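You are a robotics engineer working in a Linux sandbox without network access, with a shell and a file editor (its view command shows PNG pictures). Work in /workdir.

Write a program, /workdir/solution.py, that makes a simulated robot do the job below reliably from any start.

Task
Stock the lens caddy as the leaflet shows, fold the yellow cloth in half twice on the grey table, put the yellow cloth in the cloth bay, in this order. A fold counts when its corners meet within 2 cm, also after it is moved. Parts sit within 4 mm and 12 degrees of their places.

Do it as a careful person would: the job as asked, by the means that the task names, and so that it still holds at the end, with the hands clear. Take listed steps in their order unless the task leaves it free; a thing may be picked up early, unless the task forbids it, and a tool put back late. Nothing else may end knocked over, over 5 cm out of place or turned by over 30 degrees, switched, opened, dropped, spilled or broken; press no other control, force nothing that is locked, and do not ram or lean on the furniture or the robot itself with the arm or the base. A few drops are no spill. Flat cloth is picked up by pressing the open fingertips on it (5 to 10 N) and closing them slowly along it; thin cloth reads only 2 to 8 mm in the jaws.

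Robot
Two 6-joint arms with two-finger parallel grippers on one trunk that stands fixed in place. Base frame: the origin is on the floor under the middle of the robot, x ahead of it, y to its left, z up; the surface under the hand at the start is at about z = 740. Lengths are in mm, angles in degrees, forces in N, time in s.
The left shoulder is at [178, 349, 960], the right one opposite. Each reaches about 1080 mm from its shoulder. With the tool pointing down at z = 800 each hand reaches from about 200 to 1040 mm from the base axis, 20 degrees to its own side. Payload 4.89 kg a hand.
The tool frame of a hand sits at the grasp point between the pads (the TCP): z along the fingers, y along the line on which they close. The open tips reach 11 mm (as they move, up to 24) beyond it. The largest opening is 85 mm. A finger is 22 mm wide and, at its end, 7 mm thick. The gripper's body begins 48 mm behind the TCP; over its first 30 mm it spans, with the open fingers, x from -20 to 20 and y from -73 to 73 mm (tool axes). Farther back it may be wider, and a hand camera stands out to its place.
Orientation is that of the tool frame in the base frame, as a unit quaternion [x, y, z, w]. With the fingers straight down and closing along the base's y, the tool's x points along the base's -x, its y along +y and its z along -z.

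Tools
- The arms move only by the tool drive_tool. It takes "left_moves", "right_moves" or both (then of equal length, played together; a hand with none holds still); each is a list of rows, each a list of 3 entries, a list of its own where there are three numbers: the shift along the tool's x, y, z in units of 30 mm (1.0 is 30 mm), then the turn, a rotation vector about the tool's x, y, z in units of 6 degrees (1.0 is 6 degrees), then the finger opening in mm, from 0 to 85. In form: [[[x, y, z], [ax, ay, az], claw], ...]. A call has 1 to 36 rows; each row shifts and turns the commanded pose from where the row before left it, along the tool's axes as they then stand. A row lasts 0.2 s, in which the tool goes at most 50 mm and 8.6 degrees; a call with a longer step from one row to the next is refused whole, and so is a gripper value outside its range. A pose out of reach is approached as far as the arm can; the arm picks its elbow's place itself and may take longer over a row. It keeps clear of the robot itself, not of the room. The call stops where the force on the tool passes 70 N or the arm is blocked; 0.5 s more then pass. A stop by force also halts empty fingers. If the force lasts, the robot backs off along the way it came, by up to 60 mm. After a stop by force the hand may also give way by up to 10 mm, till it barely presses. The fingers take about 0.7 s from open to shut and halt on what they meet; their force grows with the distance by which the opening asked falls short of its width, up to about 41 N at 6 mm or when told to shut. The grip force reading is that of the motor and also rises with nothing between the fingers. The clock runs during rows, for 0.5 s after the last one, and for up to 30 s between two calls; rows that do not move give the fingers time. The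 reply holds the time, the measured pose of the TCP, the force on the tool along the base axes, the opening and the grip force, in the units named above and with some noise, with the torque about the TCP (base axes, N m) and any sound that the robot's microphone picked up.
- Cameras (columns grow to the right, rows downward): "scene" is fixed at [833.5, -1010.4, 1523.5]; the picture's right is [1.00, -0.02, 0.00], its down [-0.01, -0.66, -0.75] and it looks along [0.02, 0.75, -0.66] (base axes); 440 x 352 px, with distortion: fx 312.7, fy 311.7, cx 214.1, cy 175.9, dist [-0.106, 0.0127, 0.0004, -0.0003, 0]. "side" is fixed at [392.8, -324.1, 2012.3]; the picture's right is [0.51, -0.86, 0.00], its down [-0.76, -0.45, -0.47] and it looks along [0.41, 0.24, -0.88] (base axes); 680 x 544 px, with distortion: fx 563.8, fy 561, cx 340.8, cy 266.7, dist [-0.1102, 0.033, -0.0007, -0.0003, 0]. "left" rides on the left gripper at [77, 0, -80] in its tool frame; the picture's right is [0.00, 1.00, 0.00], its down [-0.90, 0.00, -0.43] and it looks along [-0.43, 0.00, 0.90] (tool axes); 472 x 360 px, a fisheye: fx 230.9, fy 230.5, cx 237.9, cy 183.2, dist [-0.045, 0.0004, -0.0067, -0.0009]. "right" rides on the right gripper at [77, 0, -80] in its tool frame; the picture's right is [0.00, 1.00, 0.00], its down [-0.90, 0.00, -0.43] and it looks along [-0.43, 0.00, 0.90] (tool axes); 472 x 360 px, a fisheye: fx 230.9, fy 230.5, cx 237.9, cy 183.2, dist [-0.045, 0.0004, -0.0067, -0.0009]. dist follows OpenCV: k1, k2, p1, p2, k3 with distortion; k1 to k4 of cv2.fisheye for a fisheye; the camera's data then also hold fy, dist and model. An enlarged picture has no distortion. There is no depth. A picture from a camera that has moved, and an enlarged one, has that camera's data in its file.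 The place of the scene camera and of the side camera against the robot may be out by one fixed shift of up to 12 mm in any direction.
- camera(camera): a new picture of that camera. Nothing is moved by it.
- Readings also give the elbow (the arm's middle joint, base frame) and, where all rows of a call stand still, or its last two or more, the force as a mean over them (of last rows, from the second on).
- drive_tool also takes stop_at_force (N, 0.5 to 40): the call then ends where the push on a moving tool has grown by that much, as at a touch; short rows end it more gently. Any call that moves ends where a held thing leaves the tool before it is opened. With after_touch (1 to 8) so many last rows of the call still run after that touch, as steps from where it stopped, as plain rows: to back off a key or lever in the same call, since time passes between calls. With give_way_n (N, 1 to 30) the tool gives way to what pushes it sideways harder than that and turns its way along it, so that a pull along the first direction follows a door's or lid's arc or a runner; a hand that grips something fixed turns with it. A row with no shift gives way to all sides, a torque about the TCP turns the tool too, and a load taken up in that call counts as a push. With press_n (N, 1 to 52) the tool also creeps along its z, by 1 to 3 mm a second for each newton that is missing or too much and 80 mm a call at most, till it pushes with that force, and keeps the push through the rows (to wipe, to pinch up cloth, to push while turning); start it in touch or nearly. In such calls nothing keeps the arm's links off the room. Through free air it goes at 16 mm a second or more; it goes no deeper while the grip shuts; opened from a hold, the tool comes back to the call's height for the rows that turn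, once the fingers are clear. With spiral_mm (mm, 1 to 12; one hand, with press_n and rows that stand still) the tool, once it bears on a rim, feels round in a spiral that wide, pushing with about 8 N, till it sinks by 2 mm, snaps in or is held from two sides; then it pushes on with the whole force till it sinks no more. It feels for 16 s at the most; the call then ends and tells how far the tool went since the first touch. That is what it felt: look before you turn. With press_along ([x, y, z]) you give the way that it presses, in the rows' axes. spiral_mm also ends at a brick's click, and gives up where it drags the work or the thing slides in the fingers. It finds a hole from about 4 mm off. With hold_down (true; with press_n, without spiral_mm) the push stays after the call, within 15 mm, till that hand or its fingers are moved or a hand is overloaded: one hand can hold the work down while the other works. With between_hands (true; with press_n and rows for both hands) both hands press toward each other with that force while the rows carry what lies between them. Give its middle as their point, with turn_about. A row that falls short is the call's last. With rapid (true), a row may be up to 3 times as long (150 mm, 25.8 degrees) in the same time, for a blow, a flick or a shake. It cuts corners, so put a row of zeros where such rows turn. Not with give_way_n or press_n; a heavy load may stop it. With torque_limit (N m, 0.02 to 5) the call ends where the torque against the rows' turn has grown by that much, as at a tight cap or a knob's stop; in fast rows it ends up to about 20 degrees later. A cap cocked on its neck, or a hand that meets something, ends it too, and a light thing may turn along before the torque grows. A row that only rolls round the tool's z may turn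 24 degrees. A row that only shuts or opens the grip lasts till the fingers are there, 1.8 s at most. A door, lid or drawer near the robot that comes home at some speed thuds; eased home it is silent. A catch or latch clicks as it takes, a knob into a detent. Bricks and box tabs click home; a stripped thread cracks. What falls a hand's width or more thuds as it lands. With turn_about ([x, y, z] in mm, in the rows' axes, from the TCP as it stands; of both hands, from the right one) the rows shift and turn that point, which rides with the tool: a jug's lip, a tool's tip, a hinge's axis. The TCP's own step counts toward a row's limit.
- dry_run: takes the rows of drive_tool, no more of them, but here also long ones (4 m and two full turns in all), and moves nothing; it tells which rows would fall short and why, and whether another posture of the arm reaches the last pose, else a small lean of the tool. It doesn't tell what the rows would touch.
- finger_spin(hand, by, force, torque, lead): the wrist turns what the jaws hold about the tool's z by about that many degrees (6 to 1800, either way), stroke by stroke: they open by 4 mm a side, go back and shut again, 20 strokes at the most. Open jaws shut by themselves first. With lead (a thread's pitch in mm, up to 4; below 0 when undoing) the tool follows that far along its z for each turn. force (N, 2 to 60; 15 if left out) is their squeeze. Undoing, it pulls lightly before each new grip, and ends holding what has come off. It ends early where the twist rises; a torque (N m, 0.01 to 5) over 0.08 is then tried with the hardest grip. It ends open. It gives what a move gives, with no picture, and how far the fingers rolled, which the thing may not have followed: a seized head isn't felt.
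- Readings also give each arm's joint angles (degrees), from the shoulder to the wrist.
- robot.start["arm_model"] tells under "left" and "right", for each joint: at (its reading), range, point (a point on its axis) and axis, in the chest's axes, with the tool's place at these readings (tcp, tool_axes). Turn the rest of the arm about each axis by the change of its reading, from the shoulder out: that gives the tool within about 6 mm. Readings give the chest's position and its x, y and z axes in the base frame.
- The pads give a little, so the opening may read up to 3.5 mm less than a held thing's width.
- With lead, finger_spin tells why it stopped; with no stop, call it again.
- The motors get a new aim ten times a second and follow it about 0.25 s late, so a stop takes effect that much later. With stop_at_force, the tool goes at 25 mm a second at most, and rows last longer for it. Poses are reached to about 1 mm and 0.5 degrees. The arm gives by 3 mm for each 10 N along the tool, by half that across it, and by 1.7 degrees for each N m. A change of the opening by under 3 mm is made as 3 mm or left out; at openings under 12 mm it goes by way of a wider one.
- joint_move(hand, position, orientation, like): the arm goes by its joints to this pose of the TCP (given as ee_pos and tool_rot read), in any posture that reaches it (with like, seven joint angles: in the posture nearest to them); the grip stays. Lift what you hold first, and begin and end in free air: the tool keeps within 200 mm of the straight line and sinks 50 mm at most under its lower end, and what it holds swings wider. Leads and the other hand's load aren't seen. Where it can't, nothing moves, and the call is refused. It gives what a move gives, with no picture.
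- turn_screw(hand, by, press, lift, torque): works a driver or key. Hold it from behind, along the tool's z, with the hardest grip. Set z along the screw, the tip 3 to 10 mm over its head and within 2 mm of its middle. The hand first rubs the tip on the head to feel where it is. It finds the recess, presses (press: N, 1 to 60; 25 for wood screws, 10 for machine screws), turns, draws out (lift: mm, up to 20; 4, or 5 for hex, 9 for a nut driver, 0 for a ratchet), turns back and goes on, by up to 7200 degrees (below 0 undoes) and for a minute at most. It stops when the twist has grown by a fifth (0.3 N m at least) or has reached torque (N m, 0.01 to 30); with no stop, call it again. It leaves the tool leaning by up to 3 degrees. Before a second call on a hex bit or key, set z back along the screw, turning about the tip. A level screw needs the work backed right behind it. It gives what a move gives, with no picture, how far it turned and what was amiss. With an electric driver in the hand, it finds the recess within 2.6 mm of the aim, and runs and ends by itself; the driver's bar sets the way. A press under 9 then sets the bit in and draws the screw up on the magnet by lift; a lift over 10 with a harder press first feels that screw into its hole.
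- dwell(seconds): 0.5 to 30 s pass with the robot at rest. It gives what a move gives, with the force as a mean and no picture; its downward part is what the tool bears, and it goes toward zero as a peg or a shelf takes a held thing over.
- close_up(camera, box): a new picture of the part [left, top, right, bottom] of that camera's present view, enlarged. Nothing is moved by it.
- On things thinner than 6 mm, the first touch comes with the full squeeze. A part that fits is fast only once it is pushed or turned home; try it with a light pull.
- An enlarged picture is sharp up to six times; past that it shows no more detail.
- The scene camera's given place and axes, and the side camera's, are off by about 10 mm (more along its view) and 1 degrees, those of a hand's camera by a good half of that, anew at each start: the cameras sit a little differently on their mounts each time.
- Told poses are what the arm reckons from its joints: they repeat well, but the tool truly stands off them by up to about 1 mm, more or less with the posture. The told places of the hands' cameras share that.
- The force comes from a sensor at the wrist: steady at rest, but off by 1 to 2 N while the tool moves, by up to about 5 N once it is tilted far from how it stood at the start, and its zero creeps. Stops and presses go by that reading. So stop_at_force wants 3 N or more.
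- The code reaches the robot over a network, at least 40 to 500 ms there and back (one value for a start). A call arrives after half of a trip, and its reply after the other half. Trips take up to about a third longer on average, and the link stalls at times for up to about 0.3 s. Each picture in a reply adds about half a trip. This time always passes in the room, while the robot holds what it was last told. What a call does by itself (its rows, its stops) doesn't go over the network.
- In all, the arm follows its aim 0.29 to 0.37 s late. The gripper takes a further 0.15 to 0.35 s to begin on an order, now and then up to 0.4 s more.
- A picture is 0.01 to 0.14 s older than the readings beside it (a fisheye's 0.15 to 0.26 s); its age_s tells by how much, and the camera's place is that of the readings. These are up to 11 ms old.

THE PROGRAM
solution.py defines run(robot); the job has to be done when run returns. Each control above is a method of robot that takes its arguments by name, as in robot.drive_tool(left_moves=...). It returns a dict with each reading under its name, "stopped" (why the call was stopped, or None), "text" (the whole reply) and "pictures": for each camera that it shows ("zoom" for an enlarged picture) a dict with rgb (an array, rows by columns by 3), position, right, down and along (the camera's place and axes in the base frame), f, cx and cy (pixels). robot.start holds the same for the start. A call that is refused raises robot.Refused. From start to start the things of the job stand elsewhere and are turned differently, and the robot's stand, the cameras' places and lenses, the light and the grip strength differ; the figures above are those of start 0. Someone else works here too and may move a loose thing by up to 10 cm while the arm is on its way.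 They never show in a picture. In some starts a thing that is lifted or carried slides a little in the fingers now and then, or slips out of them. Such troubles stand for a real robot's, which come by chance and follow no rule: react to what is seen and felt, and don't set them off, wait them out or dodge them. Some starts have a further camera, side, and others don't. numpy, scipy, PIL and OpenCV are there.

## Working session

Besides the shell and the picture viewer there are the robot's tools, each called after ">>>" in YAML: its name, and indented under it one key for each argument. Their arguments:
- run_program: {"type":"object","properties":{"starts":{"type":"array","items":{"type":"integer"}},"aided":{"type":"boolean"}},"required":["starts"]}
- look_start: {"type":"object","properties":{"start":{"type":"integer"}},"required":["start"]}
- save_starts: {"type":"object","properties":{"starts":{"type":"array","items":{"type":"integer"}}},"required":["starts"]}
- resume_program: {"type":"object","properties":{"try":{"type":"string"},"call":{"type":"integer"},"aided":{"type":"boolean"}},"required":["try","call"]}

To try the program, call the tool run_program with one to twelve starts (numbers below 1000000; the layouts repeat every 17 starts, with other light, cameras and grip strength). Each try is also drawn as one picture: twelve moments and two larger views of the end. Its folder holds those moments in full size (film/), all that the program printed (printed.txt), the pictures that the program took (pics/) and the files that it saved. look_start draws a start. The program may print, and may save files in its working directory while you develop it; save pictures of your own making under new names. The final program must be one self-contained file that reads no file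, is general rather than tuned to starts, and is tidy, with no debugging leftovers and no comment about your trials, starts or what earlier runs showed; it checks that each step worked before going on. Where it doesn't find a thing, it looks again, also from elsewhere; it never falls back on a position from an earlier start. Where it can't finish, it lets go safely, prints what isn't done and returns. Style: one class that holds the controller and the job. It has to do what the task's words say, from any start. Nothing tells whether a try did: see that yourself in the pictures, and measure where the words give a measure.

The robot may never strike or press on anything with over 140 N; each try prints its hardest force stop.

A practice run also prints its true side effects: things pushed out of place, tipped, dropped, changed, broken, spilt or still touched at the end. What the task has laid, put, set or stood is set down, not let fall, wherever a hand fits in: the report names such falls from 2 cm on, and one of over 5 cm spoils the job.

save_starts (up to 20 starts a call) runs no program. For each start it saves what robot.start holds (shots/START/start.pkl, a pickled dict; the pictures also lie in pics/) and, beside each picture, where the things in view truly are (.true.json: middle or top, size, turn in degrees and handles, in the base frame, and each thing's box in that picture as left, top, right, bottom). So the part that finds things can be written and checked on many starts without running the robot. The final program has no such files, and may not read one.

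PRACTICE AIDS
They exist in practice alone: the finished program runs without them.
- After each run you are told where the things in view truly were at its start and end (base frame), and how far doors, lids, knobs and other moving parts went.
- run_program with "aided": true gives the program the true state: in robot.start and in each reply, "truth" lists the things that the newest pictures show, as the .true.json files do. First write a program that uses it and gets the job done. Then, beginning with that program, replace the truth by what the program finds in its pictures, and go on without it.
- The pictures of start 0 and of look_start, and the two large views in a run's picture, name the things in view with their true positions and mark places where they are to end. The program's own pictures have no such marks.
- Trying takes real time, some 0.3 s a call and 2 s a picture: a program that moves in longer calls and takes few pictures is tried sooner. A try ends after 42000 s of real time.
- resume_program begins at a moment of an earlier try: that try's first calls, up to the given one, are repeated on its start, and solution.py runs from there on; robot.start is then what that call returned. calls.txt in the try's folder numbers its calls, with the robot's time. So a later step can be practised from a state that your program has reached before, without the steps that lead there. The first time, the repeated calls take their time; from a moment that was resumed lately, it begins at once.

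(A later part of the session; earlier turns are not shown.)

```bash
cd /workdir; cat src/60_cloth_see.py src/72_edge.py
```

```text
    # ---------------------------------------------------------- seeing the cloth

    def spot_cloth(self, pictures):
        """Points all over the cloth, roughly; none if the pictures don't show it."""
        grid = self.plane(self.table[0], self.table[1], 8.0, TABLE_Z + 20)
        yellow = self.share(pictures, [self.coloured(picture, "yellow") for picture in pictures], grid)[0]
        return grid[ndimage.binary_opening(yellow > 0.5, iterations=2)]

    def cloth_mask(self, picture, pixels, least):
        """Which of a grid of pixels show the largest yellow patch; None if it has fewer than so many."""
        yellow = self.sample(self.coloured(picture, "yellow"), pixels) > 0.5
        patches = ndimage.label(ndimage.binary_opening(ndimage.binary_closing(yellow, iterations=2)))[0]
        sizes = np.bincount(patches.ravel(), minlength=2)[1:]
        if sizes.max() < least:
            return None
        mask = ndimage.binary_fill_holes(patches == 1 + sizes.argmax())
        tone = self.sample(picture["tone"], pixels)
        tint = 1 - tone[..., 2] / np.maximum(tone[..., 0], 0.05)
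        mask = (ndimage.binary_erosion(mask, iterations=3)
                | ndimage.binary_dilation(mask, iterations=2) & (tint > 0.62 * np.median(tint[mask])))
        return ndimage.gaussian_filter(mask.astype(float), 1.0) > 0.5

    def trace(self, picture, low, high):
        """The cloth as a picture shows it from above, mapped at 1 mm to the pixel between two places; or None.

        depth is the distance from its outline, positive inside, and rough how much it is creased.
        """
        grid = self.plane(low, high, 1.0, self.ground((low + high) / 2) + 2)
        pixels = self.project(picture, grid)
        tone = self.sample(picture["tone"], pixels)
        mask = self.cloth_mask(picture, pixels, 0.07 * CLOTH ** 2)
        if mask is None:
            return None
        outline = max(cv2.findContours(mask.astype(np.uint8), cv2.RETR_EXTERNAL, cv2.CHAIN_APPROX_NONE)[0], key=len)
        outline = ndimage.gaussian_filter1d(outline[:, 0, ::-1].astype(float), 1.5, axis=0, mode="wrap")
        run = np.cumsum(np.linalg.norm(outline - np.roll(outline, 1, 0), axis=1))
        outline = np.stack([np.interp(np.arange(0, run[-1], 1.0), run, axis, period=run[-1]) for axis in outline.T], -1)
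        depth = ndimage.distance_transform_edt(mask) - ndimage.distance_transform_edt(~mask)
        shade = np.log(tone[..., :2].mean(-1) + 0.05)
        rough = ndimage.gaussian_gradient_magnitude(shade, 2.0) * (depth > 5)
        shown = ndimage.binary_erosion(self.sample(picture["open"], pixels) > 0.99)
        return dict(grid=grid, origin=grid[0, 0, :2], depth=depth, rough=rough, outline=outline + grid[0, 0, :2],
                    middle=grid[mask].mean(0), area=mask.sum() / CLOTH ** 2, whole=shown[depth > -4].all(),
                    picture=picture)

    def relief(self, pictures, grid):
        """How high the cloth stands over a grid: the level at which its weave matches in neighbouring pictures."""
        levels = np.arange(-7.5, 50, 1.5)
        layers = [np.dstack([np.log(picture["rgb"][..., :2].mean(-1) + 8),
                             picture["open"] * self.coloured(picture, "yellow")]) for picture in pictures]
        costs = []
        for level in levels:
            weaves, missed = [], 0.0
            for picture, layer in zip(pictures, layers):
                shade, yellow = cv2.split(self.sample(layer, self.project(picture, grid + level * UP)))
                weave = ndimage.gaussian_filter(shade, 1.0) - ndimage.gaussian_filter(shade, (1.0, 3.5))
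                weaves.append(weave / np.sqrt(cv2.GaussianBlur(weave ** 2, (0, 0), 3.0) + 1e-6))
                missed += (1 - yellow) / len(pictures)
            costs.append(cv2.GaussianBlur(np.var(weaves, 0) + 0.6 * missed, (0, 0), 4.0))
        best = np.clip(np.argmin(costs, 0), 1, len(levels) - 2)
        below, at, above = np.take_along_axis(np.array(costs), np.array([best - 1, best, best + 1]), 0)
        height = levels[best] + 1.5 * np.clip((below - above) / np.maximum(2 * (below + above - 2 * at), 1e-6), -1, 1)
        glare = self.sample(pictures[0]["rgb"][..., 0], self.project(pictures[0], grid)) > 250
        sure = (at < 0.62 * np.median(costs, 0)) & (ndimage.uniform_filter(1.0 * glare, 15) < 0.4)
        return np.where(sure, height, 0.0)

    def mapped(self, cloth, key, points):
        """The values of one of the cloth's maps at these points."""
        return self.sample(cloth[key], (np.asarray(points)[..., :2] - cloth["origin"])[..., ::-1], -300.0)

    def bends(self, cloth, arm):
        """The angle at each point of the outline between the points that far along it on both sides."""
        outline = cloth["outline"]
        ahead, behind = (self.unit(np.roll(outline, shift, 0) - outline) for shift in (-arm, arm))
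        angles = np.degrees(np.arccos(np.clip(np.sum(ahead * behind, -1), -1, 1)))
        return np.where(self.mapped(cloth, "depth", outline + 11 * self.unit(ahead + behind)) > 0, angles, 180)

    def vertices(self, cloth):
        """The outline's corners, each with its place, its angle and the ends of its two straight sides.

        clean tells how flat and square it is, and trust how likely it is a corner of the cloth itself:
        those are sharp, where a fold is round, and often have a whole side of the cloth beside them.
        """
        outline, angles = cloth["outline"], self.bends(cloth, 22)
        tips = np.clip(ndimage.minimum_filter1d(self.bends(cloth, 6), 17, mode="wrap"), 100, 150)
        found = []
        for index in np.flatnonzero((angles == ndimage.minimum_filter1d(angles, 41, mode="wrap")) & (angles < 145)):
            place, ways, ends = outline[index], [], []
            for way in (1, -1):
                side = np.roll(outline, -index, 0)[::way][4:int(1.1 * CLOTH)]
                ways.append(self.unit(side[30:50].mean(0) - side[:12].mean(0)))
                lengths = [length for length in range(10, len(side), 3)
                           if self.bow(side[:length]) < 2.5 + 0.035 * length]
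                ends.append(side[max(lengths, default=10)])
            angle = np.degrees(np.arccos(ways[0] @ ways[1]))
            patch = self.plane((6, 6), (56, 56), 2.0, 0)[..., :2].reshape(-1, 2)
            rough = np.percentile(self.mapped(cloth, "rough", place + patch[patch.sum(1) < 70] @ ways), 95)
            runs = np.linalg.norm(ends - place, axis=1)
            clean = np.exp(-((angle - 90) / 24) ** 2 - (rough / 0.022) ** 2) * min(1.0, runs.min() / 60)
            whole = np.exp(-((runs - 0.97 * CLOTH) / 20) ** 2).max()
            odds = np.exp((116 - tips[index]) / 10 + 1.7 * whole + 1.9 * clean + 0.09 * max(0, 75 - angle))
            found.append(dict(place=place, angle=angle, ends=ends, clean=clean, trust=odds / (1 + odds)))
        return found

    def bow(self, line):
        """How far a line of points strays from the chord between its ends."""
        along = self.unit(line[-1] - line[0])
        return np.abs((line - line[0]) @ [-along[1], along[0]]).max()

    def stagger(self, picture, corner, ways):
        """The two ends of hems that lie farthest apart at a corner of the folded cloth, whose ways out are given.

        A lower layer that stands out shows as a step in the outline, an upper one that falls short as a line.
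        """
        ends = [corner]
        for outward in (ways, ways[::-1]):
            grid = corner - self.plane((-25, -20), (45, 45), 0.25, 0)[..., :2] @ outward
            pixels = self.project(picture, grid)
            mask = self.cloth_mask(picture, pixels, 8000)
            if mask is None:
                continue
            front = np.where(mask.any(0), mask.argmax(0), len(mask) - 1)
            hem = ndimage.gaussian_filter1d(front / 4, 1.5)
            rises = -np.diff([np.roll(hem, by) for by in (12, 4, -4, -12)], axis=0)
            steps = rises[1] - np.maximum(rises[0], rises[2]).clip(0)
            shade = np.log(self.sample(picture["tone"], pixels)[..., :2].mean(-1) + 0.1)
            inner = ndimage.binary_erosion(mask, iterations=7)
            contrast = np.dstack([ndimage.gaussian_filter(shade, 2.2, order=(0, order)) for order in (1, 2)])
            contrast = np.tanh(contrast / (6 * np.median(np.abs(contrast[inner]), 0) + 1e-6)) * inner[..., None]
            starts = np.c_[np.arange(len(front)), ndimage.maximum_filter1d(front, 17)]
            runs = [np.outer(np.arange(8, 56, 2), [slant, 1]) for slant in np.linspace(-0.4, 0.4, 21)]
            lines = np.linalg.norm(self.sample(contrast, starts[:, None, None] + runs).mean(2), axis=-1).max(1)
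            for score, least in ((steps, 0.9), (lines, 0.95)):
                found = (score == ndimage.maximum_filter1d(score, 21)) & (score > least) & (front < 160)
                ends += [grid[front[column + 6], column] for column in 80 + np.flatnonzero(found[80:192])]
        return np.array(max(product(ends, ends), key=lambda pair: np.linalg.norm(pair[0] - pair[1])))

    def see_cloth(self, near):
        """Looks down on the cloth near a place till it is wholly in view; returns its map, or None."""
        hands = HANDS if self.ground(near) > TABLE_Z else HANDS[::-1]
        for hand, distance in ((hands[0], 370), (hands[0], 370), (hands[0], 450), (hands[1], 450)):
            middle = np.r_[near[:2], self.ground(near) + 2]
            poses = [self.viewpoint(hand, middle + [0, aside, 0], distance, 0) for aside in (0, 60, -60)]
            if any(pose is None for pose in poses):
                continue
            self.park(OTHER[hand])
            self.opening[hand] = 85.0
            if self.travel(hand, poses[0], rest=2):
                continue
            cloth = self.trace(self.look(hand), middle - 280, middle + 280)
            if cloth is not None and cloth["whole"]:
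                low, high = cloth["outline"].min(0) - 20, cloth["outline"].max(0) + 20
                bounds = np.c_[cloth["outline"], np.full(len(cloth["outline"]), middle[2])][::10, None] + 25 * AROUND
                pictures = [self.look(hand, bounds)]
                for pose in poses[1:]:
                    self.go(hand, pose, rest=3)
                    pictures.append(self.look(hand, bounds))
                cloth = self.trace(pictures[0], low, high)
                self.keep("cloth", dict(p=pictures, t=self.truth("yellow cloth"), low=low, high=high))
            if cloth is not None and cloth["whole"]:
                return dict(cloth, height=self.relief(pictures, cloth["grid"]))
            near = near if cloth is None else cloth["middle"]
        return None

    def leeway(self, points):
        """How far these points lie inside the free part of the table."""
        return self.sample(self.free, (points[..., :2] - self.table[0] + 200)[..., ::-1] / 4, -200.0)

    def find_cloth(self, near):
        """The cloth's map, from near a place or else from wherever on the table it lies."""
        for hand in (*HANDS[::-1], None):
            cloth = None if near is None else self.see_cloth(near)
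            if cloth is not None:
                self.cl("STATE")
                return cloth
            points = self.spot_cloth(self.overview(hand)) if hand else []
            near = np.median(points, 0) if len(points) else None
        raise self.Unfinished("the cloth was not found")

    def map_room(self):
        """Maps the free part of the table and fills what stands on it with balls."""
        grid = self.plane(self.table[0] - 200, self.table[1] + 200, 4.0, TABLE_Z)
        local = self.caddy[1].inv().apply(grid.reshape(-1, 3) - self.caddy[0]).reshape(grid.shape)
        outside = (np.abs(local[..., :2]) - CADDY_HALF).max(-1)
        free = ((grid[..., :2] > self.table[0]) & (grid[..., :2] < self.table[1])).all(-1) & (outside > 0)
        divider = (outside < 0) & (np.abs(local[..., 1] - BAY_MIDDLE[1] + BAY_HALF[1] + 2) < 2)
        walls = (np.abs(outside + 2) < 2) | divider
        balls = [np.insert(grid[walls][::3] + (CADDY_TOP - 5) * UP, 3, 5.0, axis=1)]
        for name, (foot, rotation) in self.parts.items():
            radius = PARTS[name]["hole"][2]
            axis = np.linspace(radius, self.height(name) - radius / 2, 5)[:, None] * rotation.apply(UP)
            balls.append(np.insert(foot + axis, 3, radius + 2, axis=1))
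            free &= np.linalg.norm(grid[..., :2] - foot[:2], axis=-1) > radius + 10
        if self.leaflet is not None:
            behind, aside, _ = np.moveaxis(grid - self.leaflet, -1, 0)
            free &= (behind < -8) | (behind > EASEL_DEPTH) | (np.abs(aside) > EASEL_HALF + 8)
            board = [self.leaflet + [6, y, 4] + share * EASEL_TOP for share in np.linspace(0, 1, 13)
                     for y in np.linspace(8 - EASEL_HALF, EASEL_HALF - 8, 15)]
            balls.append(np.insert(board, 3, 22.0, axis=1))
        self.free = 4 * (ndimage.distance_transform_edt(free) - ndimage.distance_transform_edt(~free))
        self.clutter = np.vstack(balls)

    # ---------------------------------------- taking the cloth at the table's edge

    def find_edge(self):
        """Measures where exactly the table's front edge runs."""
        points = np.linspace(-220, 220, 80)[:, None] * AROUND[1]
        outline = points, np.tile(AROUND[1], (len(points), 1)), {}
        shifts = np.arange(-16.0, 17.0)[:, None] * AROUND[0]
        self.park("left")
        self.opening["right"] = 85.0
        for lane in (-150, -300, 0):
            place = np.array([self.table[0][0], lane, TABLE_Z])
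            pose = self.viewpoint("right", place + [90, 0, 0], 280, 0)
            if pose is not None and not self.travel("right", pose, rest=3):
                picture = self.look("right")
                scores = self.sweep(picture, lambda *_: outline, (place, Rotation.identity()), shifts, 1.0)
                body = place + shifts[scores.argmax()], Rotation.identity()
                body, quality = self.align(picture, lambda *_: outline, body, [2, 0, 0, 0, 0, 0])
                self.note("edge", body[0], self.table[0], quality, scores.max(), picture=picture, shape=lambda *_: outline, body=body)
                if quality > 0.5:
                    self.table[0][0] = body[0][0]
                    return
        raise self.Unfinished("the table's edge was not made out")

    def slide(self, cloth, place, along, moves):
        """Presses one hand's open fingertips on the cloth, on both sides of a place, and slides it.

        moves are the places to which that one goes, each with the angle by which the cloth has then been turned.
        Tells whether the hand got there.
        """
        plans = []
        for hand, twist in product(HANDS, (90, -90)):
            yaw = self.wrap(self.heading(along) + twist, self.bearing(hand, place))
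            for options in zip(*(self.pinch_options(to, yaw + angle, STRADDLE) for to, angle in [(place, 0), *moves])):
                twisted = abs(yaw + moves[-1][1] / 2 - self.bearing(hand, place))
                plans.append((options[0][0] + 3 * (hand == "left") + twisted / 60, hand, [pose for _, pose in options]))
        for cost, hand, way in sorted(plans, key=lambda plan: plan[0]):
            if all(any(self.allowed(hand, [(cost, pose)], (0, HOVER))) for pose in self.passed(way)):
                break
        else:
            return False
        self.note("slide", hand, cost, *way)
        self.opening[hand] = STRADDLE
        if (not self.assemble({hand: self.raised(way[0], HOVER)})
                or self.go(hand, self.raised(way[0], 45), step=25.0, rest=2) or not self.unshifted(hand, cloth)):
            return False
        self.go(hand, self.raised(way[0], 20), step=15.0)
        self.go(hand, self.raised(way[0], 2), step=5.0, stop_at_force=3)
        self.drive({hand: self.still(hand, 4)}, press_n=9)
        self.cl("pressed")
        sunk = self.pose(hand)[2] - way[0][2]
        stopped = self.go(hand, *(self.raised(pose, sunk) for pose in way[1:]), step=8.0, rest=2, press_n=9)
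        self.cl("slid")
        self.note("slid", self.pose(hand) - way[-1], self.now[hand + "_force"])
        self.go(hand, self.raised(self.pose(hand), 8), step=2.5)
        self.go(hand, self.raised(self.pose(hand), HOVER), step=25.0)
        return not stopped

    def draw_in(self, cloth, side):
        """Slides the cloth that hangs over the table's edge back onto it; returns the place near which it then lies."""
        place = cloth["middle"]
        end = place + [self.table[0][0] + 24 - cloth["outline"][:, 0].min(), 0, 0]
        return end if self.slide(cloth, place, side[0] - side[1], [(end, 0)]) else place

    def best_lane(self, cloth, side, shape):
        """The y at which a side of the cloth can best be taken at the table's edge.

        shape is the cloth's outline as it will lie, from the middle of that side.
        """
        width = CLOTH / (2 if self.folds else 1)
        length, plan = (CLOTH, lambda lane: self.plan_fold(lane, width)) if self.folds < 2 else (width, self.plan_stow)
        shape = np.vstack([shape, self.footprint((TAB, width / 2 + 15), (length, width / 2 + 15))])
        shape[:, 0] = self.table[0][0] + np.maximum(shape[:, 0] - TAB, 40)
        costs = {lane: abs(lane - cloth["middle"][1]) / 12 + 2 * max(0, 20 - self.leeway(shape + [0, lane, 0]).min())
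                 for lane in range(-300, 41, 20)}
        best = np.inf, side[:, 1].mean()
        for lane in sorted(costs, key=costs.get):
            if costs[lane] < best[0] and (self.folds < 2 or best[0] == np.inf):
                best = min(best, (costs[lane] + plan(lane)[0], lane))
        return best[1]

    def offer(self, cloth, side):
        """Slides the cloth till a side stands out over the table's edge, where the hands can best take it.

        Returns the place near which it then lies.
        """
        angle = -self.heading(self.inward(cloth, side))
        # Pushed from its middle, a creased cloth can buckle; the next time it is drawn from nearer that side.
        share = 0.5 * (not self.folds and self.tries > 2 and abs(angle) < 15)
        place = cloth["middle"] + np.r_[share * (side.mean(0) - cloth["middle"][:2]), 0]
        outline = np.insert(cloth["outline"][::12] - place[:2], 2, 0, axis=1)
        back = self.turn(angle).apply(np.r_[place[:2] - side.mean(0), 0])
        lane = self.best_lane(cloth, side, back + self.turn(angle).apply(outline))
        end = np.array([self.table[0][0] - TAB - (self.folds == 2), lane, TABLE_Z]) + back
        moves = [(end, angle)]
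        if abs(angle) > 15:
            swept = np.vstack([self.turn(part).apply(outline) for part in np.linspace(0, angle, 8)])
            spots = self.plane(self.table[0], self.table[1], 10.0, TABLE_Z).reshape(-1, 3)
            costs = (np.linalg.norm(spots - place, axis=1) + np.linalg.norm(spots - end, axis=1)) / 12
            spots, costs = spots[costs < costs.min() + 40], costs[costs < costs.min() + 40]
            spot = spots[np.argmin(costs + 2 * np.maximum(0, 8 - self.leeway(spots[:, None] + swept).min(1)))]
            moves = [(spot, 0), (spot, angle), *moves]
        short, long = self.rectangle(cloth)
        along = long if np.linalg.norm(long) > 1.4 * np.linalg.norm(short) else side[0] - side[1]
        if not self.slide(cloth, place, along, moves):
            return cloth["middle"]
        self.open_heading += angle
        return end + cloth["middle"] - place

    def face_pose(self, hand, flat, place, heading=0.0, swing=0.0, tilt=0.0, opening=0.0):
        """The pose that has the lower fingertip at a place.

        flat is the tool's rotation as it clamps a cloth that lies straight ahead. From there it is tilted
        about the line on which it closes, swung further over, and turned to a heading.
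        """
        across = flat.inv().apply(AROUND[1])
        tip = np.array([0, -np.sign(flat.apply(AROUND[1])[0]) * opening / 2, self.tip_length(opening)])
        tip += 11 * abs(across[2]) * self.unit(UP - across[2] * across)
        tilted = flat * Rotation.from_euler("y", tilt, degrees=True)
        rotation = Rotation.from_euler("ZY", [heading, -swing], degrees=True) * tilted
        return self.pose_of(hand, place - rotation.apply(tip), rotation)

    def clamp_options(self, hand, y, sides):
        """Costs and poses at which a hand clamps the cloth at the table's edge, its camera on one of these sides."""
        options, place = [], np.array([self.table[0][0] - GAP, y, TABLE_Z + 10])
        for side, lean, tilt in product(sides, (42, 38, 34), range(-30, 31, 10)):
            flat = Rotation.from_euler("YX", [-lean, tilt], degrees=True) * self.attitude([0, 0, 0, -90 * side, 0, 0])
            if self.fits(hand, self.face_pose(hand, flat, place - [35, 0, 45], opening=85.0)):
                cost = (42 - lean) ** 2 / 4 + abs(tilt) / 3 + tilt ** 2 / 100
                options.append((cost, self.face_pose(hand, flat, place)))
        return options

    def face_stance(self, flats, middle, heading, swing, span, give=24):
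        """The cost and the poses of holding the clamped cloth in this way; the hands may give by some degrees."""
        options = {}
        for hand, flat in flats.items():
            place = middle + self.turn(heading).apply([0, SIDE[hand] * span / 2, 0])
            options[hand] = [(abs(more) / 3 + abs(tilt), self.face_pose(hand, flat, place, heading, swing + more, tilt))
                             for more, tilt in product(range(-give, give + 1, 6), repeat=2)]
        return self.easiest(options)

    def route(self, flats, stations, span):
        """The costs and the poses of holding the clamped cloth on its way from the first station through the others."""
        return [self.face_stance(flats, at[:3], *at[3:], span) for at in self.stages(stations)]

    def carry(self, *stations, **options):
        """Takes the clamped cloth through stations of middle, heading and swing; tells whether it got there."""
        ways = [poses for _, poses in self.route(self.clamped, (self.station, *stations), self.span)]
        if None in ways:
            self.note("NO FACE STANCE", stations)
            return False
        self.station = stations[-1]
        stopped = self.move({hand: [way[hand] for way in ways] for hand in self.clamped}, **options)
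        return not stopped and self.holds_cloth()

    def stations(self, way, origin, heading=0.0):
        """The stations of a way that is given as steps ahead and up, and swings, from a place and along a heading."""
        return [(origin + self.turn(heading).apply([ahead, 0, up]), heading, swing) for ahead, up, swing in way]

    def work_jaws(self, openings):
        """Takes the clamping jaws through these openings while their lower fingertips stay at their places."""
        rows = {}
        for hand, flat in self.clamped.items():
            lower = -np.sign(flat.apply(AROUND[1])[0])
            tips = np.array([[0, lower * opening / 2, self.tip_length(opening)]
                             for opening in [self.opening[hand], *openings]])
            rows[hand] = [[(-step / 30).tolist(), [0, 0, 0], float(opening)]
                          for step, opening in zip(np.diff(tips, axis=0), openings)]
            self.opening[hand] = float(openings[-1])
        self.drive(rows)

    def at_edge(self, flats, lanes, *steps):
        """The open hands' ways, each at its y, through steps ahead of the table's edge and up from it."""
        edge = np.array([self.table[0][0], 0, TABLE_Z])
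        return {hand: [self.face_pose(hand, flat, edge + [ahead, lanes[hand], up], opening=85.0) for ahead, up in steps]
                for hand, flat in flats.items()}

    def approach(self, flats, lanes):
        """Brings the open hands before the cloth at the table's edge; tells whether they got there."""
        self.opening.update({hand: 85.0 for hand in flats})
        return (self.assemble({hand: way[0] for hand, way in self.at_edge(flats, lanes, (-35, 70)).items()})
                and not self.move(self.at_edge(flats, lanes, (-35, 10)), step=25.0, rest=2))

    def clamp(self, flats, lanes):
        """Shuts the jaws across the cloth where it stands out over the table's edge.

        The lower finger comes up from below. Tells whether they hold it.
        """
        if (self.move(self.at_edge(flats, lanes, (-35, -UNDER), (-12, -UNDER)), step=12.0)
                or self.move(self.at_edge(flats, lanes, (-GAP, -UNDER)), step=4.0, rest=1, stop_at_force=6)
                or self.move(self.at_edge(flats, lanes, (-GAP, GAP)), step=5.0, rest=1, stop_at_force=6)):
            self.move(self.at_edge(flats, lanes, (-35, -UNDER), (-35, 70)), step=15.0)
            return False
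        self.dev_peek("risen")
        self.clamped = flats
        self.station = np.array([self.table[0][0] - GAP, np.mean(list(lanes.values())), TABLE_Z + GAP]), 0.0, 0.0
        self.span = np.ptp(list(lanes.values()))
        self.work_jaws(np.r_[np.arange(77, 20, -8), 15, 9, np.zeros(7)])
        self.dev_peek("shut")
        self.note("clamped", self.folds, *[x for hand in flats for x in (hand, self.width(hand), self.now[hand + "_grip_force"], self.now[hand + "_force"])])
        if not self.holds_cloth():
            self.unclamp(32)
        return bool(self.clamped)

    def unclamp(self, back):
        """Opens the clamping jaws and draws the lower fingers from under the cloth, this far back and then up."""
        self.work_jaws([0, 8, 14, 20, 20, 20])
        self.dev_peek("opened")
        hands, self.clamped = list(self.clamped), {}
        way = self.turn(self.station[1]).apply([-back, 0, 0])
        self.move({hand: [self.pose(hand) + np.r_[way + (36 - back) * UP, 0, 0, 0]] for hand in hands}, step=4.0)
        self.dev_peek("drawn")
        self.move({hand: [self.raised(self.pose(hand), HOVER)] for hand in hands}, step=20.0)
```

```bash
cd /workdir; cat src/50_stock.py
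```

```text
    # ------------------------------------------------------- stocking the caddy

    def obstacles(self, name):
        """Points on the caddy and on every part but this one."""
        top = self.plane(-CADDY_HALF, CADDY_HALF + 1, 7.0, CADDY_TOP).reshape(-1, 3)
        wall = (CADDY_HALF - np.abs(top[:, :2])).min(1) < 5
        foam = top[top[:, 1] < BAY_MIDDLE[1] - BAY_HALF[1]] - (CADDY_TOP - FOAM_TOP) * UP
        parts = [self.surface(other, body) for other, body in self.parts.items() if other != name]
        return np.vstack([self.in_caddy(top[wall]), self.in_caddy(foam), self.heap, *parts])

    def pads_at(self, place, width, yaw, pitch):
        """The pose that has the ends of the pads on both sides of a place, this wide apart."""
        pose = np.array([0, 0, 0, yaw, pitch, 0], float)
        pose[:3] = place - self.attitude(pose).apply((self.tip_length(width) - 10) * UP)
        return pose

    def grasp(self, name, foot, yaw, pitch):
        """The pose that has an upright part at this place between the pads."""
        (height, width), lean = PARTS[name]["hold"], np.radians(abs(pitch))
        return self.pads_at(foot + (height + 10 * np.cos(lean) + 11 * np.sin(lean)) * UP, width, yaw, pitch)

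    def room(self, pose, opening, points):
        """The room round the working hand on its way down to a pose, up to 12 mm; below zero it can't go there."""
        way = [self.raised(pose, by) for by in (0, 15, 35, 60, 125)]
        if self.corners(pose, opening)[:, 2].min() < TABLE_Z + 1:
            return -1.0
        if not all(self.fits(WORKER, passed, 0, opening) for passed in way):
            return -1.0
        return min(12.0, *(self.gap(passed, opening, points) for passed in way[:4]))

    def roomiest(self, name, pose_at, opening):
        """Of the poses that a function gives for each yaw, the one with the most room, and that room."""
        place = pose_at(0)[:3]
        points = self.obstacles(name)
        points = points[np.linalg.norm(points[:, :2] - place[:2], axis=1) < 260]
        poses = {turn: pose_at(self.bearing(WORKER, place) + turn) for turn in range(-140, 141, 10)}
        rooms = {turn: self.room(pose, opening, points) - abs(turn - self.slant) / 100 for turn, pose in poses.items()}
        turn = max(rooms, key=rooms.get)
        return rooms[turn], poses[turn]

    def plan(self, name):
        """The pose and opening with which to pick a part so that it can also be set into its hole."""
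        width, foot, plans = PARTS[name]["hold"][1], self.parts[name][0], []
        for pitch in (0, 10, -10, 20, -20, 30, 40):
            put = self.roomiest(name, lambda yaw: self.grasp(name, self.hole(name), yaw, pitch), width + RELEASE)[0]
            for spare in (18, 9):
                room, pose = self.roomiest(name, lambda yaw: self.grasp(name, foot, yaw, pitch), width + spare)
                if room > -0.9:
                    plans.append((min(room, put + 2, spare / 2) - abs(pitch) / 10, pose, width + spare))
            if plans and max(plan[0] for plan in plans) > 5:
                break
        self.note("plan", name, *max(plans, key=lambda plan: plan[0], default=[None]))
        return max(plans, key=lambda plan: plan[0])[1:] if plans else None

    def unmoved(self, picture):
        """Whether the loose parts in this picture still are where they were seen."""
        for name, body in self.parts.items():
            clear = self.without(picture, set(self.parts) - {name})
            if name not in self.stocked and self.shows(clear, self.surface(name, body)):
                if self.search(picture, self.part_shape(name), body, 8, 2.0)[1] < 0.2:
                    self.note("moved", name, picture=picture, shape=self.part_shape(name), body=body)
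                    return False
        return True

    def pick(self, name):
        """Takes an upright part up; tells whether it is in the hand."""
        found = self.inspect(name, self.parts[name], 14)
        if found is None or not self.unmoved(self.look(WORKER)):
            return False
        self.parts[name] = found
        plan = self.plan(name)
        if plan is None:
            return False
        pose, self.opening[WORKER] = plan
        height = PARTS[name]["hold"][0]
        if self.travel(WORKER, self.raised(pose, CARRY - height), pose[2] + CARRY, rest=2):
            return False
        for rise in (self.height(name) + 8 - height, 0):
            found = self.fit_part(name, self.look(WORKER, self.around(name, self.parts[name], 8)), self.parts[name], 8)
            if found is not None:
                self.parts[name] = found
                pose = self.grasp(name, found[0], *pose[3:5])
            if found is None or self.lower(self.raised(pose, rise)) > 2:
                self.go(WORKER, self.raised(pose, CARRY))
                return False
        return self.take(name)

    def lower(self, pose, step=5.0):
        """Brings the working hand over a pose and down to it till it touches; returns the height left."""
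        over = np.r_[pose[:2], self.pose(WORKER)[2], pose[3:]]
        self.go(WORKER, over, pose, step=step, rest=2, stop_at_force=6)
        return self.pose(WORKER)[2] - pose[2]

    def take(self, name):
        """Shuts the fingers on a part and lifts it; tells whether it came along."""
        self.jaws({WORKER: PARTS[name]["hold"][1] - SQUEEZE}, 5)
        self.note("grip", name, self.width(WORKER), self.now[WORKER + "_grip_force"], self.now[WORKER + "_force"])
        here, (foot, rotation) = self.pose(WORKER), self.parts[name]
        back = self.attitude(here).inv()
        axis = self.unit(back.apply(rotation.apply(UP)) * [1, 0, 1])
        swing = Rotation.from_euler("y", np.arctan2(axis[0], axis[2]))
        self.held, self.in_hand = name, (back.apply(foot - here[:3]) * [1, 0, 1], swing)
        if self.holds():
            self.go(WORKER, self.raised(here, 10), step=5.0)
        if self.holds():
            self.go(WORKER, self.raised(here, TABLE_Z + CARRY - min(foot[2], here[2])), step=25.0, rest=2)
        return self.holds()

    def holds(self):
        """Whether the jaws still stand on the part. If they don't, the hand is opened and drawn up."""
        if self.held and "left the tool" in (self.now["stopped"] or ""):
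            self.jaws({WORKER: self.opening[WORKER]}, 4)
        if self.held and not self.opening[WORKER] + 1.0 < self.width(WORKER) < PARTS[self.held]["hold"][1] + 7:
            self.note("LOST", self.held, self.width(WORKER), self.pose(WORKER))
            self.let_go()
        return self.held is not None

    def let_go(self):
        """Opens the fingers a little and draws them straight up."""
        self.jaws({WORKER: max(PARTS[self.held]["hold"][1], self.width(WORKER)) + RELEASE}, 4)
        self.held = None
        here = self.pose(WORKER)
        self.go(WORKER, self.raised(here, max(0.0, TABLE_Z + 165 - here[2])), step=25.0, rest=2)

    def borne(self, pose):
        """The held part as it stands in the room with the hand at a pose."""
        rotation = self.attitude(pose)
        return pose[:3] + rotation.apply(self.in_hand[0]), rotation * self.in_hand[1]

    def carried(self):
        """Brings the held part's place up to date and returns it."""
        self.parts[self.held] = self.borne(self.pose(WORKER))
        return self.parts[self.held]

    def fit_held(self, picture):
        """Sees how far the part has slid in the fingers."""
        name = self.held
        pose, outline = self.pose(WORKER), self.part_shape(name)
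        rotation = self.attitude(pose)
        foot, upright = self.carried()
        squash = max(0.0, 1 - (self.width(WORKER) + 1.2) / PARTS[name]["hold"][1])
        across = upright.inv().apply(rotation.apply([0, 1, 0]))

        def shape(picture, body):
            points, tangents, _ = outline(picture, body)
            points = points - squash * np.outer(points @ across, across)
            telling = np.abs(tangents @ across) > 0.6
            telling |= np.arange(len(points)) % 4 == 0
            return points[telling], tangents[telling], {}

        slides = self.plane((-8, -8), (8.1, 18), 1.0, 0)[..., [0, 2, 1]]
        scores = self.sweep(picture, shape, (foot, upright), rotation.apply(slides.reshape(-1, 3)), 1.0)
        scores = scores.reshape(slides.shape[:2])
        peaks, fits = scores == ndimage.maximum_filter(scores, 4), []
        for slide in rotation.apply(slides[peaks][np.argsort(-scores[peaks])[:4]]):
            body = foot + slide, upright
            body, quality = self.align(picture, shape, body, [0.5, 0, 0.5, 0, 0, 0], (1.0,), rotation)
            score = self.sweep(picture, shape, body, np.zeros((1, 3)), 0.5)[0] + quality / 3
            fits.append((score - np.abs(upright.inv().apply(slide)) @ [0.035, 0.035, 0.003], body[0]))
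        score, place = max(fits, key=lambda fit: fit[0])
        self.note("held", name, score, 0.0, rotation.inv().apply(place - foot), 0, self.width(WORKER), picture=picture, shape=shape, body=(place, upright))
        self.dev_held(name, picture, (place, upright), foot, upright)
        if score > 0.45:
            self.in_hand = rotation.inv().apply(place - pose[:3]), self.in_hand[1]
            self.carried()

    def placing(self, foot, yaw, tilt=0.0):
        """The pose at this yaw that has the held part's foot at a place, upright or at a tilt."""
        axis = self.in_hand[1].apply(UP)
        upright = np.degrees(np.arctan2(-axis[0], -axis[2]))
        pose = np.array([0, 0, 0, yaw, upright - np.sign(upright) * tilt, 0])
        pose[:3] = foot - self.attitude(pose).apply(self.in_hand[0])
        return pose

    def insert(self):
        """Sets the held part into its hole; tells whether it went home."""
        name = self.held
        opening = PARTS[name]["hold"][1] + RELEASE
        for _ in range(2):
            room, pose = self.roomiest(name, lambda yaw: self.placing(self.hole(name), yaw), opening)
            pose = self.raised(pose, CARRY)
            if room < -0.9 or self.travel(WORKER, pose, pose[2], step=30.0, rest=2) or not self.holds():
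                return False
            picture = self.look(WORKER)
            self.fit_held(picture)
            if self.follow_caddy(picture, 12):
                break
            self.find_things()
        else:
            return False
        for rise in (FOAM_TOP + 8, FOAM_TOP + 2):
            if self.lower(self.placing(self.hole(name) + rise * UP, pose[3])) > 2:
                self.go(WORKER, self.raised(self.pose(WORKER), 6), rest=2)
            if not self.holds():
                return False
            view = [self.around(name, self.carried(), 8), self.around(name, (self.hole(name), self.caddy[1]), 30)]
            picture = self.look(WORKER, np.vstack(view))
            self.fit_held(picture)
            if not self.follow_caddy(picture, 4) and not self.follow_caddy(self.look(WORKER), 8):
                return False
        home = self.placing(self.hole(name), pose[3])
        self.settle(WORKER, self.raised(home, FOAM_TOP))
        left = self.lower(self.raised(home, -4), 2.0) - 4
        self.note("insert", name, self.pose(WORKER) - home, self.now[WORKER + "_force"])
        if left > SUNK and self.holds():
            down = self.attitude(home).inv().apply(-UP).tolist()
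            self.drive({WORKER: self.still(WORKER, 4)}, press_n=9, spiral_mm=4, press_along=down)
            self.note("spiral", self.pose(WORKER) - home)
        return self.holds() and self.pose(WORKER)[2] < home[2] + SUNK

    def alone(self, name, picture):
        """The picture with the other parts that could stand before this one marked as hiding it."""
        tall = {other for other in self.parts if self.height(other) > self.height(name) - 25}
        return self.without(picture, tall - {name})

    def in_hole(self, name, picture):
        """Whether a picture shows a part standing at its hole."""
        home = self.hole(name), Rotation.identity()
        score = self.search(self.alone(name, picture), self.part_shape(name), home, 6, 2.0)[1]
        self.note("in hole", name, score)
        return score > 0.3

    def seated(self, name, picture):
        """Whether a picture shows a part sitting upright at the bottom of its hole."""
        shape, home = self.part_shape(name), (self.hole(name), Rotation.identity())
        self.parts[name] = home
        clear = self.alone(name, picture)
        body, quality = self.align(clear, shape, home, [1, 1, 2, 1, 1, 0])
        score = self.sweep(clear, shape, body, np.zeros((1, 3)), 1.5)[0]
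        top = self.height(name) * UP
        miss = body[0] + body[1].apply(top) - home[0] - top
        self.note("seated", name, score, quality, miss, self.tilt(body), picture=picture, shape=shape, body=body)
        return quality > 0.72 and score > 0.25 and np.hypot(*miss[:2]) < 5.5 and miss[2] < 8 and self.tilt(body) < 8

    def check_seat(self, name):
        """Looks, from one side after another, whether a part sits in its hole, and keeps the count."""
        home = self.hole(name), self.caddy[1]
        self.stocked.discard(name)
        for turn in (0, 90, -90):
            if (self.go_see(home[0] + 40 * UP, 240, turn, 15)
                    and self.seated(name, self.look(WORKER, self.around(name, home, 15)))):
                self.stocked.add(name)
                return True
        return False

    def free_places(self, name, wanted):
        """Places on the table, those first that are near the hand and have the wanted room round them."""
        low = [self.table[0][0] + 70, self.table[1][1] - 680]
        places = self.plane(low, self.table[1] - 70, 20.0, TABLE_Z).reshape(-1, 3)
        free = np.linalg.norm(places[:, None, :2] - self.obstacles(name)[::3, :2], axis=-1).min(1)
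        free *= [self.ground(place) == TABLE_Z for place in places]
        far = np.linalg.norm(places - self.pose(WORKER)[:3], axis=1)
        return places[np.argsort(far / 20 - np.minimum(free, wanted))]

    def set_down(self):
        """Stands the held part on the table, or, if it can't be turned so far, lays it so that it can next time."""
        name, here = self.held, self.pose(WORKER)
        self.go(WORKER, self.raised(here, max(0.0, TRAVEL_Z - here[2])), step=25.0, rest=2)
        if not self.holds():
            return
        self.fit_held(self.look(WORKER))
        tilt, radius = (0, 0) if abs(self.placing(here[:3], 0)[4]) < 72 else (90, PARTS[name]["hole"][2] - 1)
        places, points, plans = self.free_places(name, 85 + tilt / 3), self.obstacles(name), []
        for place, turn in product(places[:90:3], (0, 35, -35, 70, -70, 105, -105, 140, -140)):
            pose = self.placing(place + radius * UP, self.bearing(WORKER, place) + turn, tilt)
            ease = self.room(pose, PARTS[name]["hold"][1] + RELEASE, points)
            if tilt:
                ease = min(ease, self.plan_fallen(name, self.borne(pose))[0] + 5) if ease > 3 else ease - 30
            plans.append((ease, pose))
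            if ease > 8:
                break
        pose = max(plans, key=lambda plan: plan[0])[1]
        self.travel(WORKER, self.raised(pose, CARRY), step=25.0, rest=2)
        if self.holds():
            self.fit_held(self.look(WORKER))
            pose = self.placing(self.carried()[0] * [1, 1, 0] + (TABLE_Z + radius) * UP, pose[3], tilt)
            self.lower(self.raised(pose, 12))
            self.lower(self.raised(pose, -12), 2.0)
        if self.holds():
            self.note("set down", name, self.carried()[0], self.tilt(self.carried()), self.pose(WORKER))
            self.let_go()

    def plan_fallen(self, name, body):
        """The ease, room, pose and opening of the best grip on a fallen part: one that can turn it upright."""
        height, width = PARTS[name]["hold"]
        axis, points, plans = body[1].apply(UP), self.obstacles(name), [(-np.inf, -1.0, None, None)]
        floor = max(TABLE_Z, self.surface(name, body)[:, 2].min()) + 2.5
        for yaw in self.wrap(self.heading(axis) + np.arange(0, 360, 30), self.bearing(WORKER, body[0])):
            ahead, aside, up = self.turn(-yaw).apply(axis)
            swing = np.degrees(np.arctan2(ahead, up))
            swing -= 90 * np.sign(swing) * (abs(swing) > 125)
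            for pitch, along, spare in product(range(-60, 61, 10), (8, 0, 16), (22, 12)) if abs(aside) < 0.1 else ():
                awkward = max(abs(pitch), abs(pitch + swing)) if -66 < pitch + swing < 52 else 150 + abs(pitch)
                pose = self.pads_at(body[0] + (height + along) * axis, width, yaw, pitch)
                pose = self.raised(pose, max(0.0, floor - self.corners(pose, width)[:32, 2].min()))
                room = self.room(pose, width + spare, points)
                ease = min(room, spare / 2) - 10 * (room < 1) - awkward / 10 - abs(along - 8) / 8
                plans += [(ease, room, pose, width + spare)] if room >= 0 else []
        return max(plans, key=lambda plan: plan[0])

    def clearance(self, points, others):
        """How far these points lie from the others and from the caddy, and well within the table's edges."""
        walls = np.abs(self.caddy[1].inv().apply(points - self.caddy[0])[:, :2]) - CADDY_HALF
        edges = np.min([points[:, :2] - self.table[0], self.table[1] - points[:, :2]]) - 35
        return min(walls.max(1).min(), edges, np.linalg.norm(points[:, None] - others, axis=-1).min())

    def plan_nudge(self, name):
        """The first and last pose of a push with the shut fingertips after which a part can be gripped, or None."""
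        foot, rotation = self.parts[name]
        surface, points, pushes = self.surface(name, (foot, rotation)), self.obstacles(name), {}
        middle, least = np.r_[surface.mean(0)[:2], TABLE_Z + 4], min(self.clearance(surface, points), 15) - 8
        for angle, aside, turn in product(range(0, 360, 30), (0, 11, -11), (90, -90)):
            way = self.turn(self.heading(rotation.apply(UP)) + angle).apply(AROUND[0])
            track = middle + aside * np.cross(UP, way) + np.arange(-80, 0, 2)[:, None] * way
            start = track[np.argmax(np.linalg.norm(track[:, None, :2] - surface[:, :2], axis=-1).min(1) < 19) - 1]
            pose = self.tips_at(start, self.wrap(self.heading(way) + turn, self.bearing(WORKER, start)))
            for length in range(0, 260, 20):
                end, shift = pose + np.r_[length * way, 0, 0, 0], max(0, length - 10) * way
                if self.clearance(surface[::3] + shift, points) < least or self.room(end, 0.0, points) < 1:
                    break
                if length % 40 == 20 and length > 40 and (angle, length) not in pushes:
                    pushes[angle, length] = self.plan_fallen(name, (foot + shift, rotation))[0] - length / 40, pose, end
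        self.note("nudge", name, *max(pushes.values(), key=lambda push: push[0], default=[None]))
        return max(pushes.values(), key=lambda push: push[0])[1:] if pushes and self.ground(middle) == TABLE_Z else None

    def nudge(self, name):
        """Pushes a part that lies too close to other things away from them; tells whether the fingers get at it."""
        way = self.plan_nudge(name)
        if way is None:
            return False
        self.opening[WORKER] = 0.0
        if not self.travel(WORKER, self.raised(way[0], CARRY)) and self.lower(way[0]) < 4:
            self.go(WORKER, way[1], step=4.0, stop_at_force=6)
        self.go(WORKER, self.raised(self.pose(WORKER), CARRY), step=25.0)
        return True

    def take_fallen(self, name):
        """Takes a fallen part up, or first makes room for that."""
        _, room, pose, opening = self.plan_fallen(name, self.parts[name])
        self.note("fallen plan", name, _, room, pose, opening)
        if room < 1 and self.nudge(name) or pose is None:
            return
        self.opening[WORKER] = opening
        if self.travel(WORKER, self.raised(pose, CARRY)) or self.lower(pose) > 4:
            self.go(WORKER, self.raised(pose, CARRY))
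        else:
            self.take(name)

    def stock(self, name):
        """Puts one part into its hole; tells whether it sits there."""
        self.searches = 0
        for attempt in range(14):
            self.slant = self.chance.uniform(-60, 60) * (attempt > 1)
            if attempt or name not in self.parts:
                self.opening[WORKER] = 85.0
                self.note("again", name, picture=self.look(WORKER))
                self.find_things()
            self.searches = 0 if name in self.parts else self.searches + 1
            if name not in self.parts:
                if self.searches > 3:
                    return False
            elif np.linalg.norm(self.parts[name][0] - self.hole(name)) < 6 and self.check_seat(name):
                return True
            elif self.tilt(self.parts[name]) > 8:
                self.take_fallen(name)
            elif self.pick(name) and self.insert():
                self.let_go()
                if self.check_seat(name):
                    return True
            if self.holds():
                self.set_down()
        return False
```

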